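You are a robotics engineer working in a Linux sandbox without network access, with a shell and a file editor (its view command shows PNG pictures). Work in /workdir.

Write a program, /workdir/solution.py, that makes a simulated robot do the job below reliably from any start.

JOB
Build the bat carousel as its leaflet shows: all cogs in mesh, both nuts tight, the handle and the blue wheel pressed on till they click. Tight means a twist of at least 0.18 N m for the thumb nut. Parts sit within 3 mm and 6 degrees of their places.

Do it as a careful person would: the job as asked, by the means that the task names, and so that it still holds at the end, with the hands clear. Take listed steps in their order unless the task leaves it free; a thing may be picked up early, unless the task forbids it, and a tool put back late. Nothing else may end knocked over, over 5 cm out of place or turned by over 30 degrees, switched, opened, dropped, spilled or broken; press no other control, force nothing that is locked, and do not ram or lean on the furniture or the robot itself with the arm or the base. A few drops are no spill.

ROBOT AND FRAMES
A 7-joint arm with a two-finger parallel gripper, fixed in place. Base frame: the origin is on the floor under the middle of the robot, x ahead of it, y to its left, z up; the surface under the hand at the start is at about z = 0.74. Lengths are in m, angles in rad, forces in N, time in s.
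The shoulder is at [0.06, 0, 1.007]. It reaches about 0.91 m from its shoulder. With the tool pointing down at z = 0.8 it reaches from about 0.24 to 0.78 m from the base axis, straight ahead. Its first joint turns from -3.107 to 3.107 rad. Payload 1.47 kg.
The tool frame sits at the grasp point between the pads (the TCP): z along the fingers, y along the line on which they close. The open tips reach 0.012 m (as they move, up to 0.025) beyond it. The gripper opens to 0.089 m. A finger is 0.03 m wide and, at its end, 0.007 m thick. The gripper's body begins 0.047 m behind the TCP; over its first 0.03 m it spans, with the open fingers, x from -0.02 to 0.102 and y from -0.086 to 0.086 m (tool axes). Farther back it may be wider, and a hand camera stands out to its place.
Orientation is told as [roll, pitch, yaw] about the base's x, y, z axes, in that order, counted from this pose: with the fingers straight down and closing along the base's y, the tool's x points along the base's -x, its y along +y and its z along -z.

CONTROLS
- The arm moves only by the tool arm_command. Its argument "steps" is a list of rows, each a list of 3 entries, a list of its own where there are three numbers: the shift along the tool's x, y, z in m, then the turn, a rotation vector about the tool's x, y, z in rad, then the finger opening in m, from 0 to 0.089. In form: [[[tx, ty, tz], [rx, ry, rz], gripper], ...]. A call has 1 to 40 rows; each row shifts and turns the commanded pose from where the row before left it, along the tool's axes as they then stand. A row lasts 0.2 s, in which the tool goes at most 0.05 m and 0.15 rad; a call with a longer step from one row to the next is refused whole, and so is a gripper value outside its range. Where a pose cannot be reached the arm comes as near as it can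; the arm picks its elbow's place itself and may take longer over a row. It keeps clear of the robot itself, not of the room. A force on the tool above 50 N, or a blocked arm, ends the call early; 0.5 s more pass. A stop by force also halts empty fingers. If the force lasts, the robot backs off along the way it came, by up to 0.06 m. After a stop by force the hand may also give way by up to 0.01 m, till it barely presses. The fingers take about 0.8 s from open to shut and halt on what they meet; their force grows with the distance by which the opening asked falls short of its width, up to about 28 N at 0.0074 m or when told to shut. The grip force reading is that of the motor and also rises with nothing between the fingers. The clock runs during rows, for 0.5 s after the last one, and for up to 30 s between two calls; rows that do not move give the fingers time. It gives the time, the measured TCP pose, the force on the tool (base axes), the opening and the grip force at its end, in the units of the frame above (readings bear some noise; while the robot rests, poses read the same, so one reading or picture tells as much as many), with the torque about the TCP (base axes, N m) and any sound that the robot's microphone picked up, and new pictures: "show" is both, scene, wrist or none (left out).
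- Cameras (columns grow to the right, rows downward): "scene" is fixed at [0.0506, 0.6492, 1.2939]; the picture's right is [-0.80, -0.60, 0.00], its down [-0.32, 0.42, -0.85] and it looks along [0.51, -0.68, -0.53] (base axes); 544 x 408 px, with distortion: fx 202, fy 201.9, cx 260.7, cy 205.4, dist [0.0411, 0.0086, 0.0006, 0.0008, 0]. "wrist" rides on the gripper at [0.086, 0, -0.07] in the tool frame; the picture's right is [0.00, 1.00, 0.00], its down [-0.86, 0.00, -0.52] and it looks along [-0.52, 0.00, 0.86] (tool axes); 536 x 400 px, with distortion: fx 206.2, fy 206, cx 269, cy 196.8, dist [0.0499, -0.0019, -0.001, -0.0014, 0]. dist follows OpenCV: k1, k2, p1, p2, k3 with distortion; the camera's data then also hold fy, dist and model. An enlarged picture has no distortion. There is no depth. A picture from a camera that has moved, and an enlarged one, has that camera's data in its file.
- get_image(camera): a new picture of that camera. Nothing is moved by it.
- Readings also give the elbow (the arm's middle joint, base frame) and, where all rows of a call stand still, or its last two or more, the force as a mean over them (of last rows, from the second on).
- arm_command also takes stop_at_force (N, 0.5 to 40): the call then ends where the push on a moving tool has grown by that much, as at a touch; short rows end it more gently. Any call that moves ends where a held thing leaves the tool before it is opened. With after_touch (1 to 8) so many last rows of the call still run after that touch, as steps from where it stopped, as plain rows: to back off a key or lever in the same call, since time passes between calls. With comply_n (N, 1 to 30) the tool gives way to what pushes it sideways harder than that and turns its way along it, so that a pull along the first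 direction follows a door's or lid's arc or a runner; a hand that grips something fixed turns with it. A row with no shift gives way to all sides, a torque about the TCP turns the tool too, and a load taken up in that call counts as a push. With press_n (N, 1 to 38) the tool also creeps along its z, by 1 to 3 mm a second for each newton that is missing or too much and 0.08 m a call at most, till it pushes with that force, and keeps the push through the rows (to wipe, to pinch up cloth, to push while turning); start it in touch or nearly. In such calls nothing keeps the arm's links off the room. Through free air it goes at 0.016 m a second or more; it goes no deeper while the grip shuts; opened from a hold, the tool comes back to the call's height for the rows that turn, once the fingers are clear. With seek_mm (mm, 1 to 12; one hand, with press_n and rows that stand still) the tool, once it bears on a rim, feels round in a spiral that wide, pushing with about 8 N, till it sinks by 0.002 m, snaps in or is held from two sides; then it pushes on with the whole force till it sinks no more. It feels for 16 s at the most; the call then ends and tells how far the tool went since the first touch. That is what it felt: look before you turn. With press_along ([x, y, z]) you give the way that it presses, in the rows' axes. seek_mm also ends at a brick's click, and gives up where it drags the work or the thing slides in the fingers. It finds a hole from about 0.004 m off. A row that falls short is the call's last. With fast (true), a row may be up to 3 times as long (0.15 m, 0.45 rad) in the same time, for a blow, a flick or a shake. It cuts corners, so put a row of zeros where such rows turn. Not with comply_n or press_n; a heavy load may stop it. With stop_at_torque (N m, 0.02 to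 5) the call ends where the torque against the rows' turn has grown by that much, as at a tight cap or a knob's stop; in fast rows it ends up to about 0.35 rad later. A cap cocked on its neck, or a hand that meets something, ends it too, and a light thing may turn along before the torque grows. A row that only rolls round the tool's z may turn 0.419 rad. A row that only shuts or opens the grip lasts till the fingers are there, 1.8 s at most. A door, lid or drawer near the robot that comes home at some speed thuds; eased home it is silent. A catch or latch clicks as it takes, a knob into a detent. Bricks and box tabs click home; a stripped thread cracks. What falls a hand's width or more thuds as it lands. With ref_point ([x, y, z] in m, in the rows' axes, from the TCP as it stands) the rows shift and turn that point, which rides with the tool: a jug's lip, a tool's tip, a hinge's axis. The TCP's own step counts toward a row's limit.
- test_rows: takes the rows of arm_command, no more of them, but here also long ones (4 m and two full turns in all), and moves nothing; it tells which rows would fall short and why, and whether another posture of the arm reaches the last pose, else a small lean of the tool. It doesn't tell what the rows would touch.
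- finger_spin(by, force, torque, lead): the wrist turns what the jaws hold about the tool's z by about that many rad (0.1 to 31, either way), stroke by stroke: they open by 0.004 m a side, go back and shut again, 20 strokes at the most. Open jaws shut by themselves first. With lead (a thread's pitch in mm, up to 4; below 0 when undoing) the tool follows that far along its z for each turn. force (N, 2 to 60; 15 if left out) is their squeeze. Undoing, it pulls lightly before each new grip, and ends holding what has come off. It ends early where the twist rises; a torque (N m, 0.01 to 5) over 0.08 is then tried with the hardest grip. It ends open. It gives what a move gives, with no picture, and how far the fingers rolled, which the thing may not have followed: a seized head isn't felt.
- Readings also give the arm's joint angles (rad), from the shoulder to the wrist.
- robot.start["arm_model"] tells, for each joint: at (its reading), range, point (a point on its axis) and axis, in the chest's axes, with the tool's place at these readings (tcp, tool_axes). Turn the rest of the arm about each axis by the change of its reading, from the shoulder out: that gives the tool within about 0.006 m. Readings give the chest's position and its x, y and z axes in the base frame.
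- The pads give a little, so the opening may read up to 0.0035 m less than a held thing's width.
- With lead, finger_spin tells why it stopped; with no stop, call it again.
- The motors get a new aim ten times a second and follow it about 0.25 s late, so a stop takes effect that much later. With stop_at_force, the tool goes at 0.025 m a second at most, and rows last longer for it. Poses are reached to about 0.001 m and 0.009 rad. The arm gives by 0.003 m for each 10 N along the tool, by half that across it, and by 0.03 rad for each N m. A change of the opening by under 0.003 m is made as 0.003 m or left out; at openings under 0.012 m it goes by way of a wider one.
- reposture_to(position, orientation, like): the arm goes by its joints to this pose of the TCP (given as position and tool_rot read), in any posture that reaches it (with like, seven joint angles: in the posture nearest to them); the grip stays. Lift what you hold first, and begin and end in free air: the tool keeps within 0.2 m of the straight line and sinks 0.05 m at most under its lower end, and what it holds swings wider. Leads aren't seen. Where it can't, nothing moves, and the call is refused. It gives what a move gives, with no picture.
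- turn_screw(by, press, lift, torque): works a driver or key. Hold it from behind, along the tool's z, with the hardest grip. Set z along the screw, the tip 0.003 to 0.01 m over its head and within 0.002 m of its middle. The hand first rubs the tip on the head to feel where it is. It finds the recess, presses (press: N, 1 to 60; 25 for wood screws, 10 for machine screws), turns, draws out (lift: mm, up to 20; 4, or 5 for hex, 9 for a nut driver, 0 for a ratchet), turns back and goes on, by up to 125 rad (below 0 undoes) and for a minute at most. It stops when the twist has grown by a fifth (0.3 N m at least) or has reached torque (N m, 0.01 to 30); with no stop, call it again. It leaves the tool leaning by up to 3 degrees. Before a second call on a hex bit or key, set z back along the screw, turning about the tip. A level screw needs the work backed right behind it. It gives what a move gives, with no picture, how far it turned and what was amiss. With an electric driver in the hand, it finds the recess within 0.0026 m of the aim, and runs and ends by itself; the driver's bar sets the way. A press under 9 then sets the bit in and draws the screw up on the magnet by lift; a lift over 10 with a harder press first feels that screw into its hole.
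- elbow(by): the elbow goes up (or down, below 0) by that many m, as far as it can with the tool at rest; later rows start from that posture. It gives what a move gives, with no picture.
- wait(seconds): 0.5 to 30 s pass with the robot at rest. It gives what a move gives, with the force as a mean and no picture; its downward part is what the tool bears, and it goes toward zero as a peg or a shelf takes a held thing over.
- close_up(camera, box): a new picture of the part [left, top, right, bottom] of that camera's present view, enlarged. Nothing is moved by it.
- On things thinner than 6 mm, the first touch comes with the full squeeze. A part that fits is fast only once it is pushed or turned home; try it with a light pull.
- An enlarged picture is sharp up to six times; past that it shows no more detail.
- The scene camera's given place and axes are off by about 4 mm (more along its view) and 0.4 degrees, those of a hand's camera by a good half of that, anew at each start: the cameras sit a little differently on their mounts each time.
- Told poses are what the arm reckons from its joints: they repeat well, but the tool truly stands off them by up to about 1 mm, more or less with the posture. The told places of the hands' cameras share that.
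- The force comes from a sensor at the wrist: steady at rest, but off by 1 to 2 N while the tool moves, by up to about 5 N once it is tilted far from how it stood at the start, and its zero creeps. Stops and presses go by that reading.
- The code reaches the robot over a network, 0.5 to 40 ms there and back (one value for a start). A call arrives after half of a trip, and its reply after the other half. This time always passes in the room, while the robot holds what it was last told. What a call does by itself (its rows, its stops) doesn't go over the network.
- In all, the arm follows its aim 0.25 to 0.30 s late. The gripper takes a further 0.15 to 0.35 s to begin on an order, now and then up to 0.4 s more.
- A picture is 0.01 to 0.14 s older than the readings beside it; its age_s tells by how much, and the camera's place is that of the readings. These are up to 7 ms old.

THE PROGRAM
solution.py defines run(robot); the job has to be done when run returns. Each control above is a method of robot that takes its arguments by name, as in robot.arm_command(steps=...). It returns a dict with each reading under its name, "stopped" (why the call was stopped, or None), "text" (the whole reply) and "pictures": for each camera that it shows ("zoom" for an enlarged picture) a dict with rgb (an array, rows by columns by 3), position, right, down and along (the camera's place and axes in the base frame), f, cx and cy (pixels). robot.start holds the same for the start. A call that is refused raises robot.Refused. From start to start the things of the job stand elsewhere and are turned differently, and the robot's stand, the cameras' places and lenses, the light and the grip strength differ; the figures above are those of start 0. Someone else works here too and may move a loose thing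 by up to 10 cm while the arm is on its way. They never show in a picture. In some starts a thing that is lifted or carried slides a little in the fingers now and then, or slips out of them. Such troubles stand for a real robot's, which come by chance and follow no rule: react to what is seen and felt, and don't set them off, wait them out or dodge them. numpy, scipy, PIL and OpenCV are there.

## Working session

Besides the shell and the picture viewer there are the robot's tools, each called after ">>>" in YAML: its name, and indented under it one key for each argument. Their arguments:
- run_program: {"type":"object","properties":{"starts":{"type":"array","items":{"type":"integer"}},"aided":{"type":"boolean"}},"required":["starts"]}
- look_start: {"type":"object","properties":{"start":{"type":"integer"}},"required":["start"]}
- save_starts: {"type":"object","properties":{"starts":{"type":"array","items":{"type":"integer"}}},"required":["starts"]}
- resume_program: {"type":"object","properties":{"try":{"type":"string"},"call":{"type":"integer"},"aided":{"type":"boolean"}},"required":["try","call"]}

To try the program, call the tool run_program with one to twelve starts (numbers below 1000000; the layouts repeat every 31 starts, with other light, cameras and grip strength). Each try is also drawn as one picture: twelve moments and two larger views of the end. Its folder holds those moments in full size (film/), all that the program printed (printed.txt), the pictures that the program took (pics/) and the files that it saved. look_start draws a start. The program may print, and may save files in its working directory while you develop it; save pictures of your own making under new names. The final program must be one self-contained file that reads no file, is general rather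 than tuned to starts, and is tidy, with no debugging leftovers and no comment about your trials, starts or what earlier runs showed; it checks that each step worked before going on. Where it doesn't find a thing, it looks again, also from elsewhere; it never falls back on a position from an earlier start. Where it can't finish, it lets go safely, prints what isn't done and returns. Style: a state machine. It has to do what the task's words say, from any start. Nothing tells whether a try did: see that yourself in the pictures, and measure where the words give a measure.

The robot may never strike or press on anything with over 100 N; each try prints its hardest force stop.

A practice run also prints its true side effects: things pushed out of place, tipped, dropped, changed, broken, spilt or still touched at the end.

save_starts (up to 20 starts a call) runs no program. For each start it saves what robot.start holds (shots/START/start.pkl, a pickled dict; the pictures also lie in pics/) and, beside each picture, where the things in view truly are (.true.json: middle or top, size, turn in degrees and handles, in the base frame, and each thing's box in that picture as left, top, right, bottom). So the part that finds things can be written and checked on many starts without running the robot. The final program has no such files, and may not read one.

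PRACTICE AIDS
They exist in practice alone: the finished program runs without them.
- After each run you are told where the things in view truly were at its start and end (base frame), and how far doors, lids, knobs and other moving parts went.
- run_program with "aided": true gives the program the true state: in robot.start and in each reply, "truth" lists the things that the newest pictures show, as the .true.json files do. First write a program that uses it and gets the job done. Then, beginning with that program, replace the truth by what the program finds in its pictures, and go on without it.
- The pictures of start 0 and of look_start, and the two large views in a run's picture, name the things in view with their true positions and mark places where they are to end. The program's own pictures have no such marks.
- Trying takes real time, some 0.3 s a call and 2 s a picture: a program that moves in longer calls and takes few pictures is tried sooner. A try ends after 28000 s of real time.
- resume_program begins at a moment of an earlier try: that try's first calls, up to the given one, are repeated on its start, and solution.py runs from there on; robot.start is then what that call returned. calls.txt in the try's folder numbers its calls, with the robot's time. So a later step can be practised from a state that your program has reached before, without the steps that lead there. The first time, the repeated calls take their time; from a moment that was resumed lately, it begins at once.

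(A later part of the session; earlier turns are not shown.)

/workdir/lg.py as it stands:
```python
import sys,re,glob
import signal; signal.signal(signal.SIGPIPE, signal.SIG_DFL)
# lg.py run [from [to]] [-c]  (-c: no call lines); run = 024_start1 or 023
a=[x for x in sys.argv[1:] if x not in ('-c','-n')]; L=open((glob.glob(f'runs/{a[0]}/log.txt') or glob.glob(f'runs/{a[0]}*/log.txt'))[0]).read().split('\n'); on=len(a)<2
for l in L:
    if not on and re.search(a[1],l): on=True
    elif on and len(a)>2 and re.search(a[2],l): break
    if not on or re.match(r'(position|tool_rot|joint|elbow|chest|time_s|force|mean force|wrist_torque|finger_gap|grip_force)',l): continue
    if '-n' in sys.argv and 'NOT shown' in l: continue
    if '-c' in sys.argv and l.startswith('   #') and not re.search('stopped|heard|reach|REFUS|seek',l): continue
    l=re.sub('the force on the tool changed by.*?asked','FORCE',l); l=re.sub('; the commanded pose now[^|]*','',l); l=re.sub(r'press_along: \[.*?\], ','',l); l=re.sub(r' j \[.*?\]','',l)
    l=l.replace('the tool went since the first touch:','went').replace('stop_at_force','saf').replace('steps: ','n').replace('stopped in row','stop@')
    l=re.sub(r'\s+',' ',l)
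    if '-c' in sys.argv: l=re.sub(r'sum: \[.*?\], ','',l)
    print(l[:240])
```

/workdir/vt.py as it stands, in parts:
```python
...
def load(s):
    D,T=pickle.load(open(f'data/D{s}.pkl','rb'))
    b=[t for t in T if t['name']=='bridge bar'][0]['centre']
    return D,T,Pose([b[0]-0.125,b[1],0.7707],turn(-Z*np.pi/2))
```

```bash
cd /workdir; cat src/50_scout.py src/60_seats.py
```

```text
class Scout:
    """Moves the hand about to find the plinth and the parts."""

    def __init__(self, arm):
        self.arm, self.eye = arm, Eye(arm)
        self.world = self.planner = self.board = None
        self.seats = []                 # those of the part that is being looked for again

    def travel(self, goal, opening=WIDE_OPEN, held=None, load=None):
        """Go to a pose in free air; with nothing held, the fingers take the opening on the way."""
        widest = self.arm.gap if held else max(opening, self.arm.gap)
        if not self.arm.glide(self.planner.way(goal, widest, held, load), None if held else opening):
            raise Trouble("the arm was stopped on its way")
        if abs(self.arm.joints[2]) > 0.6:
            self.arm.call("elbow", by=0.1)

    def station(self, bearing, reach, height, side):
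        """A pose from which the camera looks down and to the side."""
        place = self.arm.kinematics.shoulder[:2] + reach * np.array([math.cos(bearing), math.sin(bearing)])
        return Pose(np.r_[place, height], tool_axes(bearing + side * math.pi / 2))

    def sweep(self, side, reach=0.52):
        """Pictures of the whole table from high above."""
        stations = [self.station(b * DEG + (1 - side) * 0.08, reach, 1.05, side) for b in range(-55, 66, 20)]
        if math.dist(self.arm.aim.p, stations[0].p) > math.dist(self.arm.aim.p, stations[-1].p):
            stations.reverse()
        if self.world is None:
            self.arm.reposture(stations[len(stations) // 2])
        else:
            self.travel(stations[0])
        views = []
        for station in stations:
            self.arm.glide(self.arm.between(self.arm.aim, station), WIDE_OPEN)
            views += self.eye.strip()
        return Survey(views)

    def find_site(self, survey):
        """Find the plinth, and from it the camera's error on its mount and the rest of the fixed things."""
        for guess in survey.plinth_guesses(0.74 - TABLE_TOP * MM):
            starts = [guess.shifted(np.array([x, y, 0]) * MM) for x in (-5, 5) for y in (-5, 5)]
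            site = best_fit(survey.views, PLINTH, starts, (8, 5, 3, 2), (20, 20, 1, 0.1, 0.1, 5))
            if match(survey.views, PLINTH, site)[0] > 0.15 and self.calibrate(site, survey):
                break
        else:
            return False
        for view in survey.views:
            view.camera = view.told @ self.eye.lens
        self.board = survey.board_tint(site)
        self.world.leaflet = survey.leaflet(self.world.site)
        self.world.clutter = survey.clutter(self.world, self.board)
        return True

    def calibrate(self, site, survey):
        """Look at the plinth from all sides."""
        views = [view for view in survey.views if len(view.edges(PLINTH, site)[0]) > 50]
        for heading, lean in ((90, X * 17), (90, -Y * 28), (180, -Y * 28), (180, Y * 17), (270, Y * 23), (270, -X * 17)):
            R = tool_axes(heading * DEG, lean * DEG)
            self.arm.glide(self.arm.between(self.arm.aim, Pose(site.p + Z * 0.04 - R @ (0.02, 0, 0.115), R)))
            views += [self.eye.look(site((x, 0, 0.015)), 0.055) for x in (-0.07, 0.07)]
        site, lens = calibrate(views, PLINTH, site, self.eye.lens)
        if match(views, PLINTH, site)[0] < 0.3:
            self.arm.glide(self.arm.between(self.arm.aim, self.station(0, 0.5, 1.05, 1)))
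            return False
        self.eye.lens, self.world = lens, World(Pose(site.p, turn(Z * site.heading)))
        self.planner = Planner(self.arm, self.world)
        return True

    def vantage(self, point, ray, distance):
        """An easy pose from which the camera sees a point along a ray, clear of the fingers."""
        sight = CAMERA_MOUNT.R @ turn(X * 9 * DEG) @ Z
        axes = turn(ray * ROUND[:, None] * DEG) @ swing(sight, ray)
        places = point - ray * distance - axes @ CAMERA_MOUNT.p
        poses = [Pose(*pose) for pose in zip(places, axes)]
        costs = self.planner.awkwardness(places, axes) + [0.25 * turned(self.arm.aim, pose) for pose in poses]
        cloud, hand = self.world.cloud(), Hand.at(WIDE_OPEN)
        for k in np.argsort(costs):
            if self.world.is_free(poses[k], hand, cloud, 20 * MM) and self.planner.reaches([poses[k]]):
                return poses[k]
        return None

    def go_and_see(self, point, slant):
        """Bring the camera over a spot, aslant to the side by so many degrees."""
        bearing = self.arm.kinematics.bearing(point)
        outward = np.clip((math.dist(point[:2], self.arm.kinematics.shoulder[:2]) - 0.55) * 1.6, -0.15, 0.45)
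        for more, distance in itertools.product((0, 0.2, 0.4), (0.25, 0.3, 0.35)):
            ray = turn(Z * bearing) @ unit(np.array([math.tan(outward + more), math.tan(slant * DEG), -1]))
            pose = self.vantage(point, ray, distance)
            if pose:
                return self.travel(pose)
        raise Trouble("no place to look from")

    def look_from(self, point, slant, radius):
        self.go_and_see(point, slant)
        return self.eye.look(point, radius, self.world.screens())

    def identify(self, point, kinds, side):
        """Look closely at a spot, and note the part of one of these kinds that lies there. Tells whether one does."""
        radius = max(MESHES[kind].radius for kind in kinds)
        views = [self.look_from(point, slant * side, radius + 25 * MM) for slant in (-8, 34)]
        floor = max(self.world.floor(point), self.world.level(BOARD_TOP))
        found = []
        for kind in kinds:
            ways = attitudes(kind)
            levels = (max(self.world.level(TABLE_TOP), point[2] - 0.045), max(floor, point[2] - 5 * MM))
            starts = search(views, SKETCHES[kind], ways, point, levels)
            starts += [home for home in self.homes(kind) if math.dist(home.p[:2], point[:2]) < 0.025]
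            found += [Thing(kind, fit(views, MESHES[kind], start)) for start in starts]
        for thing in sorted(filter(self.world.can_rest, found), key=lambda t: -evidence(views, t.mesh, t.pose))[:3]:
            thing.pose = squared(views, thing.kind, levelled(views, thing.mesh, thing.pose))
            if self.is_shown(thing, views, 0.48, 1, 90):
                heights = self.world.heights(thing)
                thing.pose.p[2] -= heights[heights > -2.5 * MM].min(initial=0)
                self.world.things.append(thing)
                return True
        return False

    def examine(self, point, kinds, side):
        """Identify a part that lies at a spot on the floor, or else on top of what stands there."""
        if self.identify(point, kinds, side):
            return
        cloud = self.world.cloud()
        top = cloud[np.linalg.norm((cloud - point)[:, :2], axis=1) < 0.03, 2].max(initial=0)
        if top > point[2]:
            self.identify(np.r_[point[:2], top], kinds, side)

    def has_colour(self, thing, views):
        """Whether any of the views shows a thing's colour where it should be."""
        points = thing.cloud[::3]
        for view in views:
            mask = cv2.dilate(tinted(tints(view.rgb) - self.board, LOOKS[thing.kind][0]), np.ones((3, 3)))
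            if np.sum(sample(view, mask, points)[1] > 0) > 0.08 * len(points):
                return True
        return False

    def is_shown(self, thing, views, least=0.42, sure=0.55, shortest=25):
        """Whether the views bear out a thing's edges and, unless that is beyond doubt, its colour."""
        share, length = match(views, thing.mesh, thing.pose)
        return share > least and length > shortest and (share > sure or self.has_colour(thing, views))

    def refit(self, thing, starts, slack):
        """Look at a part from where the hand is, and correct its pose. Tells whether it is there."""
        view = self.eye.look(starts[0](thing.mesh.middle), thing.mesh.radius + 7 * MM, self.world.screens(thing))
        seen = Thing(thing.kind, best_fit([view], thing.mesh, starts, (2, 1, 0.5), slack))
        if not self.is_shown(seen, [view]):
            return False
        thing.pose = seen.pose
        return True

    def homes(self, kind):
        """The poses in which the board's holders, or the carousel, may carry a part of a kind."""
        spots = {"bat": [(x, y, BOARD_TOP) for x, y in BAT_HOLDERS], "bridge": [(0, 125, BOARD_TOP + 10)]}
        return [self.world.site @ Pose(np.array(spot) * MM) for spot in spots.get(kind, ())] + self.seats

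    def missing(self, kind):
        return KIT.count(kind) - sum(thing.kind == kind for thing in self.world.things)

    def take_stock(self, survey, side, kinds, most_looks=7, at_home=False):
        """Look closely at what the survey shows of the parts that are missing."""
        for kind in kinds:
            tried = []
            while self.missing(kind) and len(tried) < most_looks:
                points = [home(MESHES[kind].middle) for home in self.homes(kind) if at_home]
                points = [point for point in points if not self.world.is_taken(point)]
                points += survey.sightings(kind, self.world, self.board)
                points = [point for point in points if all(math.dist(point, other) > 0.015 for other in tried)]
                if not points:
                    break
                tried.append(points[0])
                self.examine(points[0], [k for k in LOOKS if LOOKS[k][0] is LOOKS[kind][0] and self.missing(k)], side)

    def glance(self, point, side):
        """Pictures of a spot's surroundings from high above."""
        reach = np.clip(math.dist(point[:2], self.arm.kinematics.shoulder[:2]), 0.45, 0.6)
        self.travel(self.station(self.arm.kinematics.bearing(point) - side * 0.02, reach, 1.05, side))
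        return Survey(self.eye.strip())

    def find_again(self, kind, near, seats):
        """Look for a part that isn't where it was: round about that spot, then all over the table."""
        wanted, self.seats = self.missing(kind), seats
        if near is not None and self.world.is_taken(near) and self.identify(near, [kind], 1):
            return
        if near is not None:
            self.take_stock(self.glance(near, 1), 1, [kind], 2)
            if self.missing(kind) == wanted:
                self.examine(np.r_[near[:2], self.world.floor(near) + LOOKS[kind][2] * MM], [kind], 1)
        for side, reach in ((-1, 0.52), (1, 0.6)):
            if self.missing(kind) == wanted:
                self.take_stock(self.sweep(side, reach), side, [kind])
        if self.missing(kind) == wanted:
            raise Trouble(f"the {kind} isn't found")


# ---------------------------------------------------------------- where the parts go

FLIP = Pose(R=turn(X * math.pi))
# For each part: how far it slides onto its seat, and how much of that is left once it bears on its thread
# or its catch, in mm; and how far the hand may lean as it is put on, in degrees.
FITS = {"orange cog": (18, 0, 31), "white cog": (18, 0, 31), "green cog": (18, 0, 31), "purple cog": (18, 0, 31),
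        "spacer": (45, 0, 24), "bridge": (36.2, 0, 16), "nut": (12, 7.5, 31),
        "handle": (10, 3, 31), "wheel": (10, 3, 31), "bat": (12, 0, 31)}
PUSH_POINTS = {"handle": (-1.5, 0, 14), "wheel": (0, 0, 38)}
SPACER_HEIGHT, BRIDGE_TOP, SHAFT_SHOULDER, BAT_FOOT = 25.0, 33.0, 50.0, 26.0
EITHER_WAY_UP = {"spacer": SPACER_HEIGHT}
# Tilts from which a part that is let go falls upright, and at which it rests on its side, in degrees.
RIGHTING = {"orange cog": (40, 113), "white cog": (45, 90), "green cog": (45, 90), "purple cog": (35, 107),
            "spacer": (0, 90), "bridge": (40, 90), "nut": (25, 90), "handle": (0, 90), "wheel": (49, 90), "bat": (0, 90)}
# The turns about its axis at which a part that isn't round rests on its side.
RESTING_ROLLS = {"handle": (-6.5, 186.5), "bat": (0, 90, 180, 270), "bridge": (0, 180)}


class Carousel:
    """The parts that have been put on, and the seats of the next one."""

    def __init__(self, world):
        self.world, self.parts = world, []

    @property
    def next_kind(self):
        return KIT[len(self.parts)] if len(self.parts) < len(KIT) else None

    def all_of(self, kind):
        return [part for part in self.parts if part.kind == kind]

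    def base(self, kind):
        """The turning part that a part meshes with or sits on, if any."""
        if kind in TEETH:
            return self.parts[-1] if self.parts else None
        return next(iter(self.all_of({**SHAFTS, "bat": "wheel"}.get(kind))), None)

    def move(self, site):
        """The plinth has play in its guides, and takes all its parts along."""
        for part in self.parts:
            part.pose = site @ self.world.site.inverse() @ part.pose
        self.world.site = site

    def turn(self, base, pose):
        for bat in self.all_of("bat") if base.kind == "wheel" else ():
            bat.pose = pose @ base.pose.inverse() @ bat.pose
        base.pose = pose

    def upright(self, x, z, heading=0.0):
        return (self.world.site @ Pose((x * MM, 0, z * MM))).spun(heading)

    def heading(self, thing):
        return (self.world.site.inverse() @ thing.pose).heading

    def seats(self, kind):
        """The poses in which the next part may sit, each with a price."""
        base = self.base(kind)
        if kind == "orange cog":
            return [(self.upright(PINS[kind], WASHER, k * math.pi / 8), 0.4 * (k % 4 > 0)) for k in range(16)]
        if kind in TEETH:
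            offset = wrap(self.heading(base), 2 * math.pi / TEETH[base.kind]) * TEETH[base.kind]
            headings = math.pi + (math.pi - offset + 2 * math.pi * np.arange(TEETH[kind])) / TEETH[kind]
            return [(self.upright(PINS[kind], WASHER, heading), 0) for heading in headings]
        if kind == "bridge":
            return [(self.upright(0, SPACER_HEIGHT, heading), 0) for heading in (0, math.pi)]
        if kind in SHAFTS:
            shoulder = Pose(base.pose.p + Z * SHAFT_SHOULDER * MM, self.world.site.R)
            headings = self.heading(base) + np.arange(4) * math.pi / 2
            return [(shoulder.spun(a), math.cos(a) + 1 if kind == "handle" else 0) for a in headings]
        if kind == "bat":
            holes = [base.pose.spun(a) @ Pose(np.array([WHEEL_HOLE_RADIUS, 0, BAT_FOOT]) * MM) for a in WHEEL_HOLES]
            poses = [hole.spun(way * math.pi / 2) for hole in holes for way in (-1, 1)]
        else:
            height = BRIDGE_TOP if kind == "nut" else 0
            poses = [pose for x in STUDS for pose in upright_poses(kind, self.upright(x, height).p)]
        return [(pose, 0) for pose in poses
                if all(math.dist(pose.p[:2], part.pose.p[:2]) > 15 * MM for part in self.all_of(kind))]

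    def seat_of(self, thing):
        """The seat that a loose part is already on, or None."""
        pose = thing.pose
        if thing.kind in EITHER_WAY_UP and pose.tilt > 90 * DEG:
            pose = pose @ Pose(Z * EITHER_WAY_UP[thing.kind] * MM) @ FLIP
        rest = FITS[thing.kind][1]
        most_tilt, most_off = 13 if rest else 6, 4.5 if thing.kind == "bat" else 3
        for seat, _ in self.seats(thing.kind):
            x, y, z = (pose.p - seat.p) / MM
            is_turned = thing.kind == "bat" and turned(pose, seat) > 5.3 * DEG
            if pose.tilt < most_tilt * DEG and math.hypot(x, y) < most_off and -3 < z < rest + 2.5 and not is_turned:
                return seat
        return None


def upright_poses(kind, foot):
    """The poses in which a part stands upright on a spot."""
    poses = [Pose(foot).spun(a * DEG) for a in ROUND]
    if kind in EITHER_WAY_UP:
        poses += [pose.shifted(Z * EITHER_WAY_UP[kind] * MM) @ FLIP for pose in poses]
    return poses


def lying_poses(thing, spot, tilt):
    """The poses in which a part touches a spot with its axis at a tilt, or just as it lies now."""
    mesh, (x, y, z) = thing.mesh, thing.pose.R[2]
    rolls = [math.atan2(x, y) / DEG]
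    if tilt is None:
        tilt = thing.pose.tilt / DEG
    elif thing.kind in RESTING_ROLLS:
        rolls = RESTING_ROLLS[thing.kind]
    elif abs(z) > 0.9:
        rolls = ROUND[1::2]
    elif thing.kind == "nut":
        rolls[0] -= wrap(rolls[0] - 15, 30)
    poses = []
    for roll, heading in itertools.product(rolls, ROUND[::2]):
        R = turn(Z * heading * DEG) @ turn(X * tilt * DEG) @ turn(Z * roll * DEG)
        poses.append(Pose(spot - R @ mesh.middle - Z * ((mesh.corners - mesh.middle) @ R[2]).min(), R))
    return poses
```

```bash
cd /workdir; python3 lg.py 032_start146 | tail -n +190 | cut -c1-260 | tail -130
```

```text
 left 6.52
 #224 arm {n2, sum: [0.0, 0.0, 0.0], g: 23.9} -> [0.4135, 0.3577, 0.7707] F [-2.5, -0.3, 2.6] gap 0.0236 
 #225 arm {n8, sum: [0.0, 0.0, -45.0], g: 23.9} -> [0.4042, 0.3232, 0.7977] F [-2.5, -0.3, 2.4] gap 0.0236 
 shown spacer [-259.6 -124.4 -30.8] tilt 0.3 head -105.6 0.85/105 pic 226 true [0, 0, -1] tilt 180 yaw -67
== choose (call 226) spacer direct=True w18 open32 cost 0.12 lean 0->0 tip [0. 0. 0.9] cpu 0.1
== pick spacer (after call 226)
 #227 arm {n19, sum: [82.3, -13.2, 30.8], g: 31.9} -> [0.4189, 0.3789, 0.8119] F [-0.4, -0.1, 0.0] gap 0.0317 
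 #228 elbow {by: 0.1} -> [0.419, 0.3791, 0.8123] F [-0.1, 0.0, 0.0] gap 0.0317 out of reach, approached as far as the arm can: row 1
 shown spacer [-259.7 -124.8 -30.8] tilt 0.2 head -105.7 0.83/112 pic 229 true [0, 0, -1] tilt 180 yaw -66
 #230 arm {n5, sum: [0.3, -0.5, 15.4], g: 31.9} -> [0.4188, 0.3797, 0.7957] F [-0.2, 0.0, -0.2] gap 0.0317 
 #231 arm {n12, saf: 5, sum: [0.0, 0.1, 29.4], g: 31.9} -> [0.4193, 0.3793, 0.7673] F [-0.2, -0.1, 0.0] gap 0.0317 
 #232 arm {n2, sum: [0.0, 0.0, 0.0], g: 5.9} -> [0.4193, 0.3793, 0.7674] F [-0.1, 0.0, 0.1] gap 0.0176 
 #233 arm {n4, saf: 12, sum: [-0.0, 0.1, -15.0], g: 5.9} -> [0.4192, 0.3794, 0.7825] F [-0.1, -0.1, -0.3] gap 0.0176 
 #234 arm {n6, sum: [-0.0, 0.1, -35.0], g: 5.9} -> [0.4188, 0.379, 0.8165] F [-0.3, -0.2, -0.4] gap 0.0176 
grip kept [ 0.94 -0.49 0.06] [ 0.63 -0.53 -0.91]
 shown spacer [-260.1 -124.9 19.0] tilt 0.7 head -104.8 0.73/94 pic 235 true [0, -1, -1] tilt 180 yaw -67
== put_on spacer (after call 235)
 #236 arm {n10, sum: [-40.3, 193.2, -53.3], g: 5.9} -> [0.5448, 0.2239, 0.8707] F [-0.2, 0.0, -0.3] gap 0.0176 
 #237 elbow {by: 0.1} -> [0.5451, 0.2235, 0.8709] F [-0.2, 0.0, -0.3] gap 0.0176 out of reach, approached as far as the arm can: row 1
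grip kept [ 0.02 -0.1 0.03] [-0.18 0.26 -0.71]
 shown spacer [-104.7 1.1 73.0] tilt 0.1 head -89.3 0.69/94 pic 238 true [0, -1, -2] tilt 180 yaw -68
site change [-0.28 1.42 0.01] 0.07 [ 0.6 479.68] False
 #240 arm {n6, sum: [0.3, -2.1, 20.0], g: 5.9} -> [0.5432, 0.2258, 0.8507] F [-0.2, -0.3, -0.3] gap 0.0176 
 #241 arm {n1, sum: [-0.3, 0.4, 5.4], g: 5.9} -> [0.5434, 0.2251, 0.8454] F [-0.2, 0.1, -0.2] gap 0.0176 
 #242 arm {n40, saf: 4, sum: [-0.4, -0.3, 49.3], g: 5.9} -> [0.5438, 0.2252, 0.8317] F [-0.4, -0.1, 0.3] gap 0.0176 stop@ 15: FORCE
 left 33.86
 #243 arm {n2, press_n: 8, seek_mm: 3, sum: [0.0, 0.0, 0.0], g: 5.9} -> [0.5428, 0.2254, 0.7987] F [-0.3, 0.0, 0.5] gap 0.0176 went [-0.0009, 0.0004, -0.0331] | stop@ 2: it sank and bears again, or is held from two sides; the commanded pose
 #244 arm {n5, saf: 4, sum: [-0.1, -0.0, 3.9], g: 5.9} -> [0.5428, 0.2254, 0.7987] F [-0.3, -0.1, 0.4] gap 0.0176 stop@ 4: FORCE
 left 0.87
 #245 arm {n2, sum: [0.0, 0.0, 0.0], g: 23.9} -> [0.5428, 0.2254, 0.7987] F [-0.3, 0.0, -0.1] gap 0.0236 
 #246 arm {n8, sum: [0.0, 0.0, -45.0], g: 23.9} -> [0.5429, 0.2252, 0.8435] F [-0.4, 0.0, -0.3] gap 0.0236 
== check spacer (after call 246)
 shown spacer [-104.5 -0.5 0.7] tilt 0.5 head -90.5 0.69/98 pic 247 true [0, 0, -1] tilt 180 yaw -67
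== choose (call 247) bridge direct=True w22 open36 cost 1.25 lean 2->0 tip [ 0. 0. -6.4] cpu 25.8
== pick bridge (after call 247)
 #248 arm {n15, sum: [-58.4, 144.8, 23.2], g: 35.9} -> [0.5956, 0.1874, 0.8825] F [-0.4, -0.2, -0.3] gap 0.0356 out of reach, approached as far as the arm can: row 5 (row 5: the arm is stretched; short by 0.015 m and 0.052 rad)
TROUBLE the arm was stopped on its way
== recover bridge (after call 248)
 #249 arm {n3, sum: [0.0, 0.0, 0.0], g: 35.9} -> [0.5958, 0.1873, 0.8827] F [-0.3, -0.2, -0.2] gap 0.0356 
 #250 arm {n7, sum: [-4.1, -5.1, -89.1], g: 35.9} -> [0.5911, 0.1854, 0.9121] F [-0.2, -0.1, -0.1] gap 0.0356 out of reach, approached as far as the arm can: row 2 (row 2: joint 6 at its end (1 is at the shoulder); short by 0.03 m and 0.0 r
 #251 arm {n19, sum: [-79.0, 35.6, -27.2], g: 89.0} -> [0.5215, 0.1127, 0.9307] F [-0.5, -0.3, 0.3] gap 0.0887 
 #252 elbow {by: 0.1} -> [0.5216, 0.1128, 0.9308] F [-0.6, -0.3, 0.2] gap 0.0887 out of reach, approached as far as the arm can: row 1
site change [-0.88 -1.67 -0.02] 0.15 [6.2000e-01 7.2426e+02] False
== find bridge (after call 253)
 #254 arm {n12, sum: [87.3, -108.1, -105.1], g: 89.0} -> [0.5261, 0.1117, 0.9352] F [-0.6, -0.1, 0.2] gap 0.0887 out of reach, approached as far as the arm can: row 1 (row 1: joint 6, 7 at its end (1 is at the shoulder); short by 0.016 m an
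TROUBLE the arm was stopped on its way
== recover (after call 254)
 #255 arm {n3, sum: [0.0, 0.0, 0.0], g: 89.0} -> [0.526, 0.1119, 0.9351] F [-0.5, -0.3, 0.2] gap 0.0887 
 #256 arm {n6, sum: [2.5, -1.7, -36.5], g: 89.0} -> [0.5234, 0.1099, 0.9534] F [-0.4, -0.3, 0.2] gap 0.0887 out of reach, approached as far as the arm can: row 2 (row 2: joint 6, 7 at its end (1 is at the shoulder); short by 0.012 m and 0.0
 #257 arm {n5, sum: [-6.0, 2.7, 21.3], g: 89.0} -> [0.5203, 0.1117, 0.9301] F [-0.4, -0.3, 0.4] gap 0.0887 
 #258 elbow {by: 0.1} -> [0.5205, 0.1118, 0.9301] F [-0.4, -0.3, 0.4] gap 0.0887 out of reach, approached as far as the arm can: row 1
site change [-0.1 -0.12 -0.01] -0.0 [6.4000e-01 7.3254e+02] False
== find (after call 259)
 #260 arm {n23, sum: [-97.1, 386.8, -110.8], g: 89.0} -> [0.4644, -0.3138, 1.0343] F [-0.2, -0.2, 0.1] gap 0.0887 out of reach, approached as far as the arm can: row 17 (row 17: joint 5, 6 at its end (1 is at the shoulder); short by 0.016 m
TROUBLE the arm was stopped on its way
== recover (after call 260)
 #261 arm {n3, sum: [0.0, 0.0, 0.0], g: 89.0} -> [0.4645, -0.3136, 1.034] F [-0.2, -0.2, 0.1] gap 0.0887 
 #262 arm {n3, sum: [0.0, 0.0, 0.0], g: 89.0} -> [0.4645, -0.3136, 1.034] F [-0.2, -0.2, 0.0] gap 0.0887 
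 #263 arm {n20, sum: [55.2, -362.8, 94.0], g: 89.0} -> [0.5195, 0.1109, 0.929] F [-0.4, -0.5, 0.3] gap 0.0887 
 #264 elbow {by: 0.1} -> [0.5196, 0.1109, 0.9291] F [-0.4, -0.5, 0.3] gap 0.0887 out of reach, approached as far as the arm can: row 1
site change [-0.24 0.19 -0.01] 0.01 [6.4000e-01 7.3027e+02] False
== find (after call 265)
 #266 arm {n23, sum: [-95.7, 386.5, -109.9], g: 89.0} -> [0.4701, -0.3086, 1.0319] F [-0.1, -0.2, -0.1] gap 0.0887 out of reach, approached as far as the arm can: row 17 (row 17: joint 5, 6 at its end (1 is at the shoulder); short by 0.023 
TROUBLE the arm was stopped on its way
== recover (after call 266)
 #267 arm {n3, sum: [0.0, 0.0, 0.0], g: 89.0} -> [0.4703, -0.3082, 1.0316] F [-0.2, -0.2, -0.1] gap 0.0887 
 #268 arm {n3, sum: [0.0, 0.0, 0.0], g: 89.0} -> [0.4703, -0.3082, 1.0316] F [-0.2, -0.2, -0.1] gap 0.0887 
 #269 arm {n20, sum: [47.5, -361.2, 90.4], g: 89.0} -> [0.5189, 0.1112, 0.929] F [-0.4, -0.4, 0.2] gap 0.0887 
 #270 elbow {by: 0.1} -> [0.5189, 0.1113, 0.9291] F [-0.4, -0.4, 0.2] gap 0.0887 out of reach, approached as far as the arm can: row 1
site change [ 0.37 -0.23 -0.01] 0.0 [6.3000e-01 7.3134e+02] False
== find (after call 271)
 #272 arm {n23, sum: [-97.8, 387.2, -109.7], g: 89.0} -> [0.4575, -0.3206, 1.0333] F [-0.2, 0.0, -0.1] gap 0.0887 out of reach, approached as far as the arm can: row 17 (row 17: joint 5, 6 at its end (1 is at the shoulder); short by 0.007 m
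TROUBLE the arm was stopped on its way
== recover (after call 272)
 #273 arm {n3, sum: [0.0, 0.0, 0.0], g: 89.0} -> [0.4579, -0.3209, 1.0343] F [-0.2, 0.0, -0.1] gap 0.0887 
 #274 arm {n3, sum: [0.0, 0.0, 0.0], g: 89.0} -> [0.4578, -0.3209, 1.0343] F [-0.3, 0.0, -0.2] gap 0.0887 
 #275 arm {n21, sum: [64.4, -365.9, 93.0], g: 89.0} -> [0.5214, 0.1112, 0.9304] F [-0.4, -0.3, 0.3] gap 0.0887 
 #276 elbow {by: 0.1} -> [0.5215, 0.1112, 0.9305] F [-0.5, -0.3, 0.3] gap 0.0887 out of reach, approached as far as the arm can: row 1
site change [ 0.08 0.16 -0.01] -0.02 [6.3000e-01 7.3157e+02] False
== find (after call 277)
 #278 arm {n23, sum: [-97.0, 386.7, -108.6], g: 89.0} -> [0.4654, -0.3132, 1.0336] F [0.1, -0.1, 0.1] gap 0.0887 out of reach, approached as far as the arm can: row 17 (row 17: joint 5, 6 at its end (1 is at the shoulder); short by 0.017 m 
TROUBLE the arm was stopped on its way
== recover (after call 278)
 #279 arm {n3, sum: [0.0, 0.0, 0.0], g: 89.0} -> [0.4654, -0.3134, 1.0331] F [-0.2, -0.1, 0.1] gap 0.0887 
 #280 arm {n3, sum: [0.0, 0.0, 0.0], g: 89.0} -> [0.4654, -0.3134, 1.0331] F [-0.2, -0.1, 0.0] gap 0.0887 
 #281 arm {n20, sum: [53.6, -363.1, 92.4], g: 89.0} -> [0.5184, 0.1108, 0.929] F [-0.6, -0.2, 0.2] gap 0.0887 
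 #282 elbow {by: 0.1} -> [0.5184, 0.1108, 0.9291] F [-0.6, -0.3, 0.2] gap 0.0887 out of reach, approached as far as the arm can: row 1
site change [-0.15 0.05 -0.01] 0.02 [6.3000e-01 7.3094e+02] False
== find (after call 283)
 #284 arm {n23, sum: [-96.7, 386.9, -109.7], g: 89.0} -> [0.4634, -0.3154, 1.0346] F [-0.2, 0.0, 0.0] gap 0.0887 out of reach, approached as far as the arm can: row 17 (row 17: joint 5, 6 at its end (1 is at the shoulder); short by 0.015 m 
TROUBLE the arm was stopped on its way
== recover (after call 284)
 #285 arm {n3, sum: [0.0, 0.0, 0.0], g: 89.0} -> [0.4634, -0.315, 1.034] F [-0.2, -0.1, 0.0] gap 0.0887 
 #286 arm {n3, sum: [0.0, 0.0, 0.0], g: 89.0} -> [0.4634, -0.315, 1.0341] F [-0.2, 0.0, 0.0] gap 0.0887 
 #287 arm {n21, sum: [56.8, -363.5, 92.6], g: 89.0} -> [0.5213, 0.1113, 0.931] F [-0.5, -0.3, 0.3] gap 0.0887 
 #288 elbow {by: 0.1} -> [0.5214, 0.1113, 0.9311] F [-0.6, -0.3, 0.3] gap 0.0887 out of reach, approached as far as the arm can: row 1
site change [-0.07 0.08 -0.01] 0.01 [6.6000e-01 7.3041e+02] False
== find (after call 289)
 #290 arm {n23, sum: [-96.9, 386.6, -108.9], g: 89.0} -> [0.4655, -0.3131, 1.0342] F [-0.2, -0.1, -0.1] gap 0.0887 out of reach, approached as far as the arm can: row 17 (row 17: joint 5, 6 at its end (1 is at the shoulder); short by 0.017 
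TROUBLE the arm was stopped on its way
== recover (after call 290)
 #291 arm {n3, sum: [0.0, 0.0, 0.0], g: 89.0} -> [0.4656, -0.3128, 1.0339] F [-0.1, 0.0, -0.1] gap 0.0887 
 #292 arm {n3, sum: [0.0, 0.0, 0.0], g: 89.0} -> [0.4656, -0.3128, 1.0339] F [-0.2, 0.0, -0.2] gap 0.0887 
 #293 arm {n20, sum: [53.8, -363.0, 92.3], g: 89.0} -> [0.519, 0.112, 0.9301] F [-0.3, -0.3, 0.2] gap 0.0887 
 #294 elbow {by: 0.1} -> [0.5191, 0.1119, 0.9302] F [-0.3, -0.1, 0.3] gap 0.0887 out of reach, approached as far as the arm can: row 1
site change [ 0.05 0.07 -0.01] -0.01 [6.3000e-01 7.3237e+02] False
== find (after call 295)
 #296 arm {n23, sum: [-95.1, 387.1, -110.0], g: 89.0} -> [0.4678, -0.3115, 1.0352] F [-0.1, 0.1, -0.2] gap 0.0887 out of reach, approached as far as the arm can: row 17 (row 17: joint 5, 6 at its end (1 is at the shoulder); short by 0.019 m
TROUBLE the arm was stopped on its way
== recover (after call 296)
 #297 arm {n3, sum: [0.0, 0.0, 0.0], g: 89.0} -> [0.468, -0.311, 1.0346] F [-0.1, 0.0, -0.1] gap 0.0887 
 #298 arm {n3, sum: [0.0, 0.0, 0.0], g: 89.0} -> [0.468, -0.311, 1.0347] F [-0.1, 0.1, -0.2] gap 0.0887 
 #299 arm {n20, sum: [51.5, -362.0, 93.4], g: 89.0} -> [0.5199, 0.1112, 0.9291] F [-0.4, -0.1, 0.3] gap 0.0887 
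 #300 elbow {by: 0.1} -> [0.5199, 0.1111, 0.9291] F [-0.4, -0.1, 0.3] gap 0.0887 out of reach, approached as far as the arm can: row 1
site change [-0.01 -0.22 -0.01] -0.02 [6.3000e-01 7.3118e+02] False
== find (after call 301)
 #302 arm {n23, sum: [-96.4, 386.6, -110.8], g: 89.0} -> [0.461, -0.3182, 1.0361] F [-0.2, 0.1, 0.0] gap 0.0887 out of reach, approached as far as the arm can: row 17 (row 17: joint 5, 6 at its end (1 is at the shoulder); short by 0.01 m an
TROUBLE the arm was stopped on its way
== recover (after call 302)
 #303 arm {n3, sum: [0.0, 0.0, 0.0], g: 89.0} -> [0.4612, -0.3179, 1.0361] F [-0.2, -0.1, 0.0] gap 0.0887 
 #304 arm {n3, sum: [0.0, 0.0, 0.0], g: 89.0} -> [0.4612, -0.3179, 1.0361] F [-0.2, 0.0, 0.0] gap 0.0887 
 #305 arm {n21, sum: [59.7, -365.0, 95.4], g: 89.0} -> [0.5185, 0.1116, 0.9294] F [-0.4, -0.2, 0.4] gap 0.0887 
 #306 elbow {by: 0.1} -> [0.5186, 0.1116, 0.9295] F [-0.4, -0.2, 0.4] gap 0.0887 out of reach, approached as far as the arm can: row 1
site change [ 0.25 -0.05 -0.02] 0.03 [6.3000e-01 7.3066e+02] False
== find (after call 307)
 #308 arm {n23, sum: [-96.0, 386.9, -111.0], g: 89.0} -> [0.4664, -0.3119, 1.0348] F [-0.1, 0.1, 0.1] gap 0.0887 out of reach, approached as far as the arm can: row 17 (row 17: joint 5, 6 at its end (1 is at the shoulder); short by 0.018 m 
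TROUBLE the arm was stopped on its way
== give_up (after call 308)
 #309 arm {n3, sum: [0.0, 0.0, 0.0], g: 89.0} -> [0.4663, -0.3121, 1.0345] F [-0.1, 0.0, -0.1] gap 0.0887 
```

```bash
cd /workdir; cat lg.py; cat dev_log.py; ls runs/032_start146 | head -30; grep -n "joint\|^ #2[0-6][0-9]" runs/032_start146/log.txt | sed -n 1,5p | cut -c1-600; python3 -c "
import pickle
s=pickle.load(open('shots/0/start.pkl','rb'))
print(s['arm_model']['range'])"
```

```text
import sys,re,glob
import signal; signal.signal(signal.SIGPIPE, signal.SIG_DFL)
# lg.py run [from [to]] [-c]  (-c: no call lines); run = 024_start1 or 023
a=[x for x in sys.argv[1:] if x not in ('-c','-n')]; L=open((glob.glob(f'runs/{a[0]}/log.txt') or glob.glob(f'runs/{a[0]}*/log.txt'))[0]).read().split('\n'); on=len(a)<2
for l in L:
    if not on and re.search(a[1],l): on=True
    elif on and len(a)>2 and re.search(a[2],l): break
    if not on or re.match(r'(position|tool_rot|joint|elbow|chest|time_s|force|mean force|wrist_torque|finger_gap|grip_force)',l): continue
    if '-n' in sys.argv and 'NOT shown' in l: continue
    if '-c' in sys.argv and l.startswith('   #') and not re.search('stopped|heard|reach|REFUS|seek',l): continue
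    l=re.sub('the force on the tool changed by.*?asked','FORCE',l); l=re.sub('; the commanded pose now[^|]*','',l); l=re.sub(r'press_along: \[.*?\], ','',l); l=re.sub(r' j \[.*?\]','',l)
    l=l.replace('the tool went since the first touch:','went').replace('stop_at_force','saf').replace('steps: ','n').replace('stopped in row','stop@')
    l=re.sub(r'\s+',' ',l)
    if '-c' in sys.argv: l=re.sub(r'sum: \[.*?\], ','',l)
    print(l[:240])


# ---- dev only
import pickle, time as _time
MAX_CALLS = 1300
class Logged:
    def __init__(s, robot):
        s._r = robot; s.start = robot.start; s.Refused = robot.Refused; s.f = open('log.txt', 'w'); s.n = s.count = 0; s.last = robot.start
    def note(s, *a):
        print(*a, file=s.f, flush=True)
    def __getattr__(s, name):
        def call(**k):
            s.n += 1; s.count += 1
            if s.count > MAX_CALLS: raise SystemExit('dev call cap')
            brief = {a: (len(v) if a == 'steps' else np.round(v, 4).tolist() if isinstance(v, (list, float)) else v) for a, v in k.items()}
            if 'steps' in k: brief['sum'] = (np.sum([r[0] for r in k['steps']], 0) * 1000).round(1).tolist(); brief['g'] = round(k['steps'][-1][2] * 1000, 1)
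            try: r = getattr(s._r, name)(**k)
            except s.Refused as e:
                s.n -= 1; s.note('   REFUSED', name, brief, e); raise
            s.last = r
            if name in ('close_up', 'get_image'): return r
            known = ('time_s', 'position', 'tool_rot', 'force:', 'wrist_torque', 'finger_gap', 'grip_force', 'joint angles', 'elbow:', 'chest')
            extra = ' | '.join(l for l in r['text'].split('\n') if not l.startswith(known + ('joints allow', 'mean force', 'truth')) and l.strip())
            s.note(f'   #{s.n}', name.replace('arm_command', 'arm'), str(brief).replace("'", ''), '->', r.get('position'), 'F', r.get('force'), 'gap', r.get('finger_gap'), 'j', np.round(r.get('joint angles', [0] * 7), 1)[[2, 5, 6]], extra)
            return r
        return call

import os
VIEWS = []; LOG = [None]
def note(*a):
    LOG[0].note(*[np.round(x, 2) if isinstance(x, (float, np.ndarray, np.floating)) else x for x in a])
def flush_views(keep=2):
    while len(VIEWS) > keep:
        v = VIEWS.pop(0)
        if not v.drawn and v.n > 0 and False: continue
        im = v.rgb[:, :, ::-1].copy()
        for m, p in v.drawn.values():
            for u in v.edges(m, p)[1]: cv2.circle(im, tuple(int(a) for a in u * 16), 10, (255, 255, 0), -1, cv2.LINE_AA, 4)
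        cv2.putText(im, str(v.n), (4, 18), 0, 0.6, (255, 255, 255), 2)
        cv2.imwrite(f'ov_{v.n:04d}.jpg', im)
_frame = Eye.frame
def frame(self, *a, **k):
    flush_views(14); v = _frame(self, *a, **k); v.drawn = {}; v.n = LOG[0].n; VIEWS.append(v); return v
Eye.frame = frame
def _record(f):
    def g(views, mesh, *a, **k):
        p = f(views, mesh, *a, **k)
        for v in views:
            if hasattr(v, 'drawn'): v.drawn[id(mesh)] = (mesh, p)
        return p
    return g
fit = _record(fit); best_fit = _record(best_fit)
def fmt(p):
    return f'[{p.p[0]/MM:.1f} {p.p[1]/MM:.1f} {p.p[2]/MM:.1f}] tilt {p.tilt/DEG:.1f} head {p.heading/DEG:.1f}'
NAMES = {'spacer': 'spacer pillar', 'bridge': 'bridge bar', 'bat': 'flying bat', 'nut': 'thumb nut', 'handle': 'winding handle', 'wheel': 'bat wheel'}
def true_off(thing):
    T = [t for t in LOG[0].last.get('truth') or [] if t['name'] == NAMES.get(thing.kind, thing.kind)]
    if not T: return ''
    t = min(T, key=lambda t: math.dist(t['centre'], thing.middle))
    return f"true {np.round((t['centre'] - thing.middle) / MM).astype(int).tolist()} tilt {t.get('tilt')} yaw {wrap(t.get('yaw', 0) - thing.pose.heading / DEG, 360):.0f}"
_shown = Scout.is_shown
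def is_shown(self, thing, views, *a, **k):
    ok = _shown(self, thing, views, *a, **k)
    note('  shown' if ok else '  NOT shown', thing.kind, fmt(self.world.site.inverse() @ thing.pose), '%.2f/%.0f' % match(views, thing.mesh, thing.pose), 'pic', views[-1].n, true_off(thing))
    return ok
Scout.is_shown = is_shown
calls.txt
film
film.png
log.txt
ov_0003.jpg
ov_0004.jpg
ov_0006.jpg
ov_0007.jpg
ov_0009.jpg
ov_0010.jpg
ov_0012.jpg
ov_0013.jpg
ov_0015.jpg
ov_0016.jpg
ov_0018.jpg
ov_0019.jpg
ov_0021.jpg
ov_0022.jpg
ov_0024.jpg
ov_0025.jpg
ov_0027.jpg
ov_0028.jpg
ov_0030.jpg
ov_0031.jpg
ov_0033.jpg
ov_0034.jpg
ov_0036.jpg
ov_0037.jpg
ov_0039.jpg
ov_0040.jpg
269:   #250 arm {steps: 7, sum: [-4.1, -5.1, -89.1], g: 35.9} -> [0.5911, 0.1854, 0.9121] F [-0.2, -0.1, -0.1] gap 0.0356 j [-0.6 -1.6  2.1] out of reach, approached as far as the arm can: row 2 (row 2: joint 6 at its end (1 is at the shoulder); short by 0.03 m and 0.0 rad)
274:   #254 arm {steps: 12, sum: [87.3, -108.1, -105.1], g: 89.0} -> [0.5261, 0.1117, 0.9352] F [-0.6, -0.1, 0.2] gap 0.0887 j [-1.8 -1.7  3.1] out of reach, approached as far as the arm can: row 1 (row 1: joint 6, 7 at its end (1 is at the shoulder); short by 0.016 m and 0.07 rad)
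278:   #256 arm {steps: 6, sum: [2.5, -1.7, -36.5], g: 89.0} -> [0.5234, 0.1099, 0.9534] F [-0.4, -0.3, 0.2] gap 0.0887 j [-1.8 -1.7  3.1] out of reach, approached as far as the arm can: row 2 (row 2: joint 6, 7 at its end (1 is at the shoulder); short by 0.012 m and 0.0 rad)
283:   #260 arm {steps: 23, sum: [-97.1, 386.8, -110.8], g: 89.0} -> [0.4644, -0.3138, 1.0343] F [-0.2, -0.2, 0.1] gap 0.0887 j [-0.1 -1.7  1.9] out of reach, approached as far as the arm can: row 17 (row 17: joint 5, 6 at its end (1 is at the shoulder); short by 0.016 m and 0.035 rad)
292:   #266 arm {steps: 23, sum: [-95.7, 386.5, -109.9], g: 89.0} -> [0.4701, -0.3086, 1.0319] F [-0.1, -0.2, -0.1] gap 0.0887 j [-0.1 -1.7  1.9] out of reach, approached as far as the arm can: row 17 (row 17: joint 5, 6 at its end (1 is at the shoulder); short by 0.023 m and 0.052 rad)
[[-3.05433, 3.05433], [-2.02458, 2.05949], [-3.05433, 3.05433], [-0.05236, 3.15905], [-3.05433, 3.05433], [-1.65806, 3.10669], [-3.05433, 3.05433]]
```

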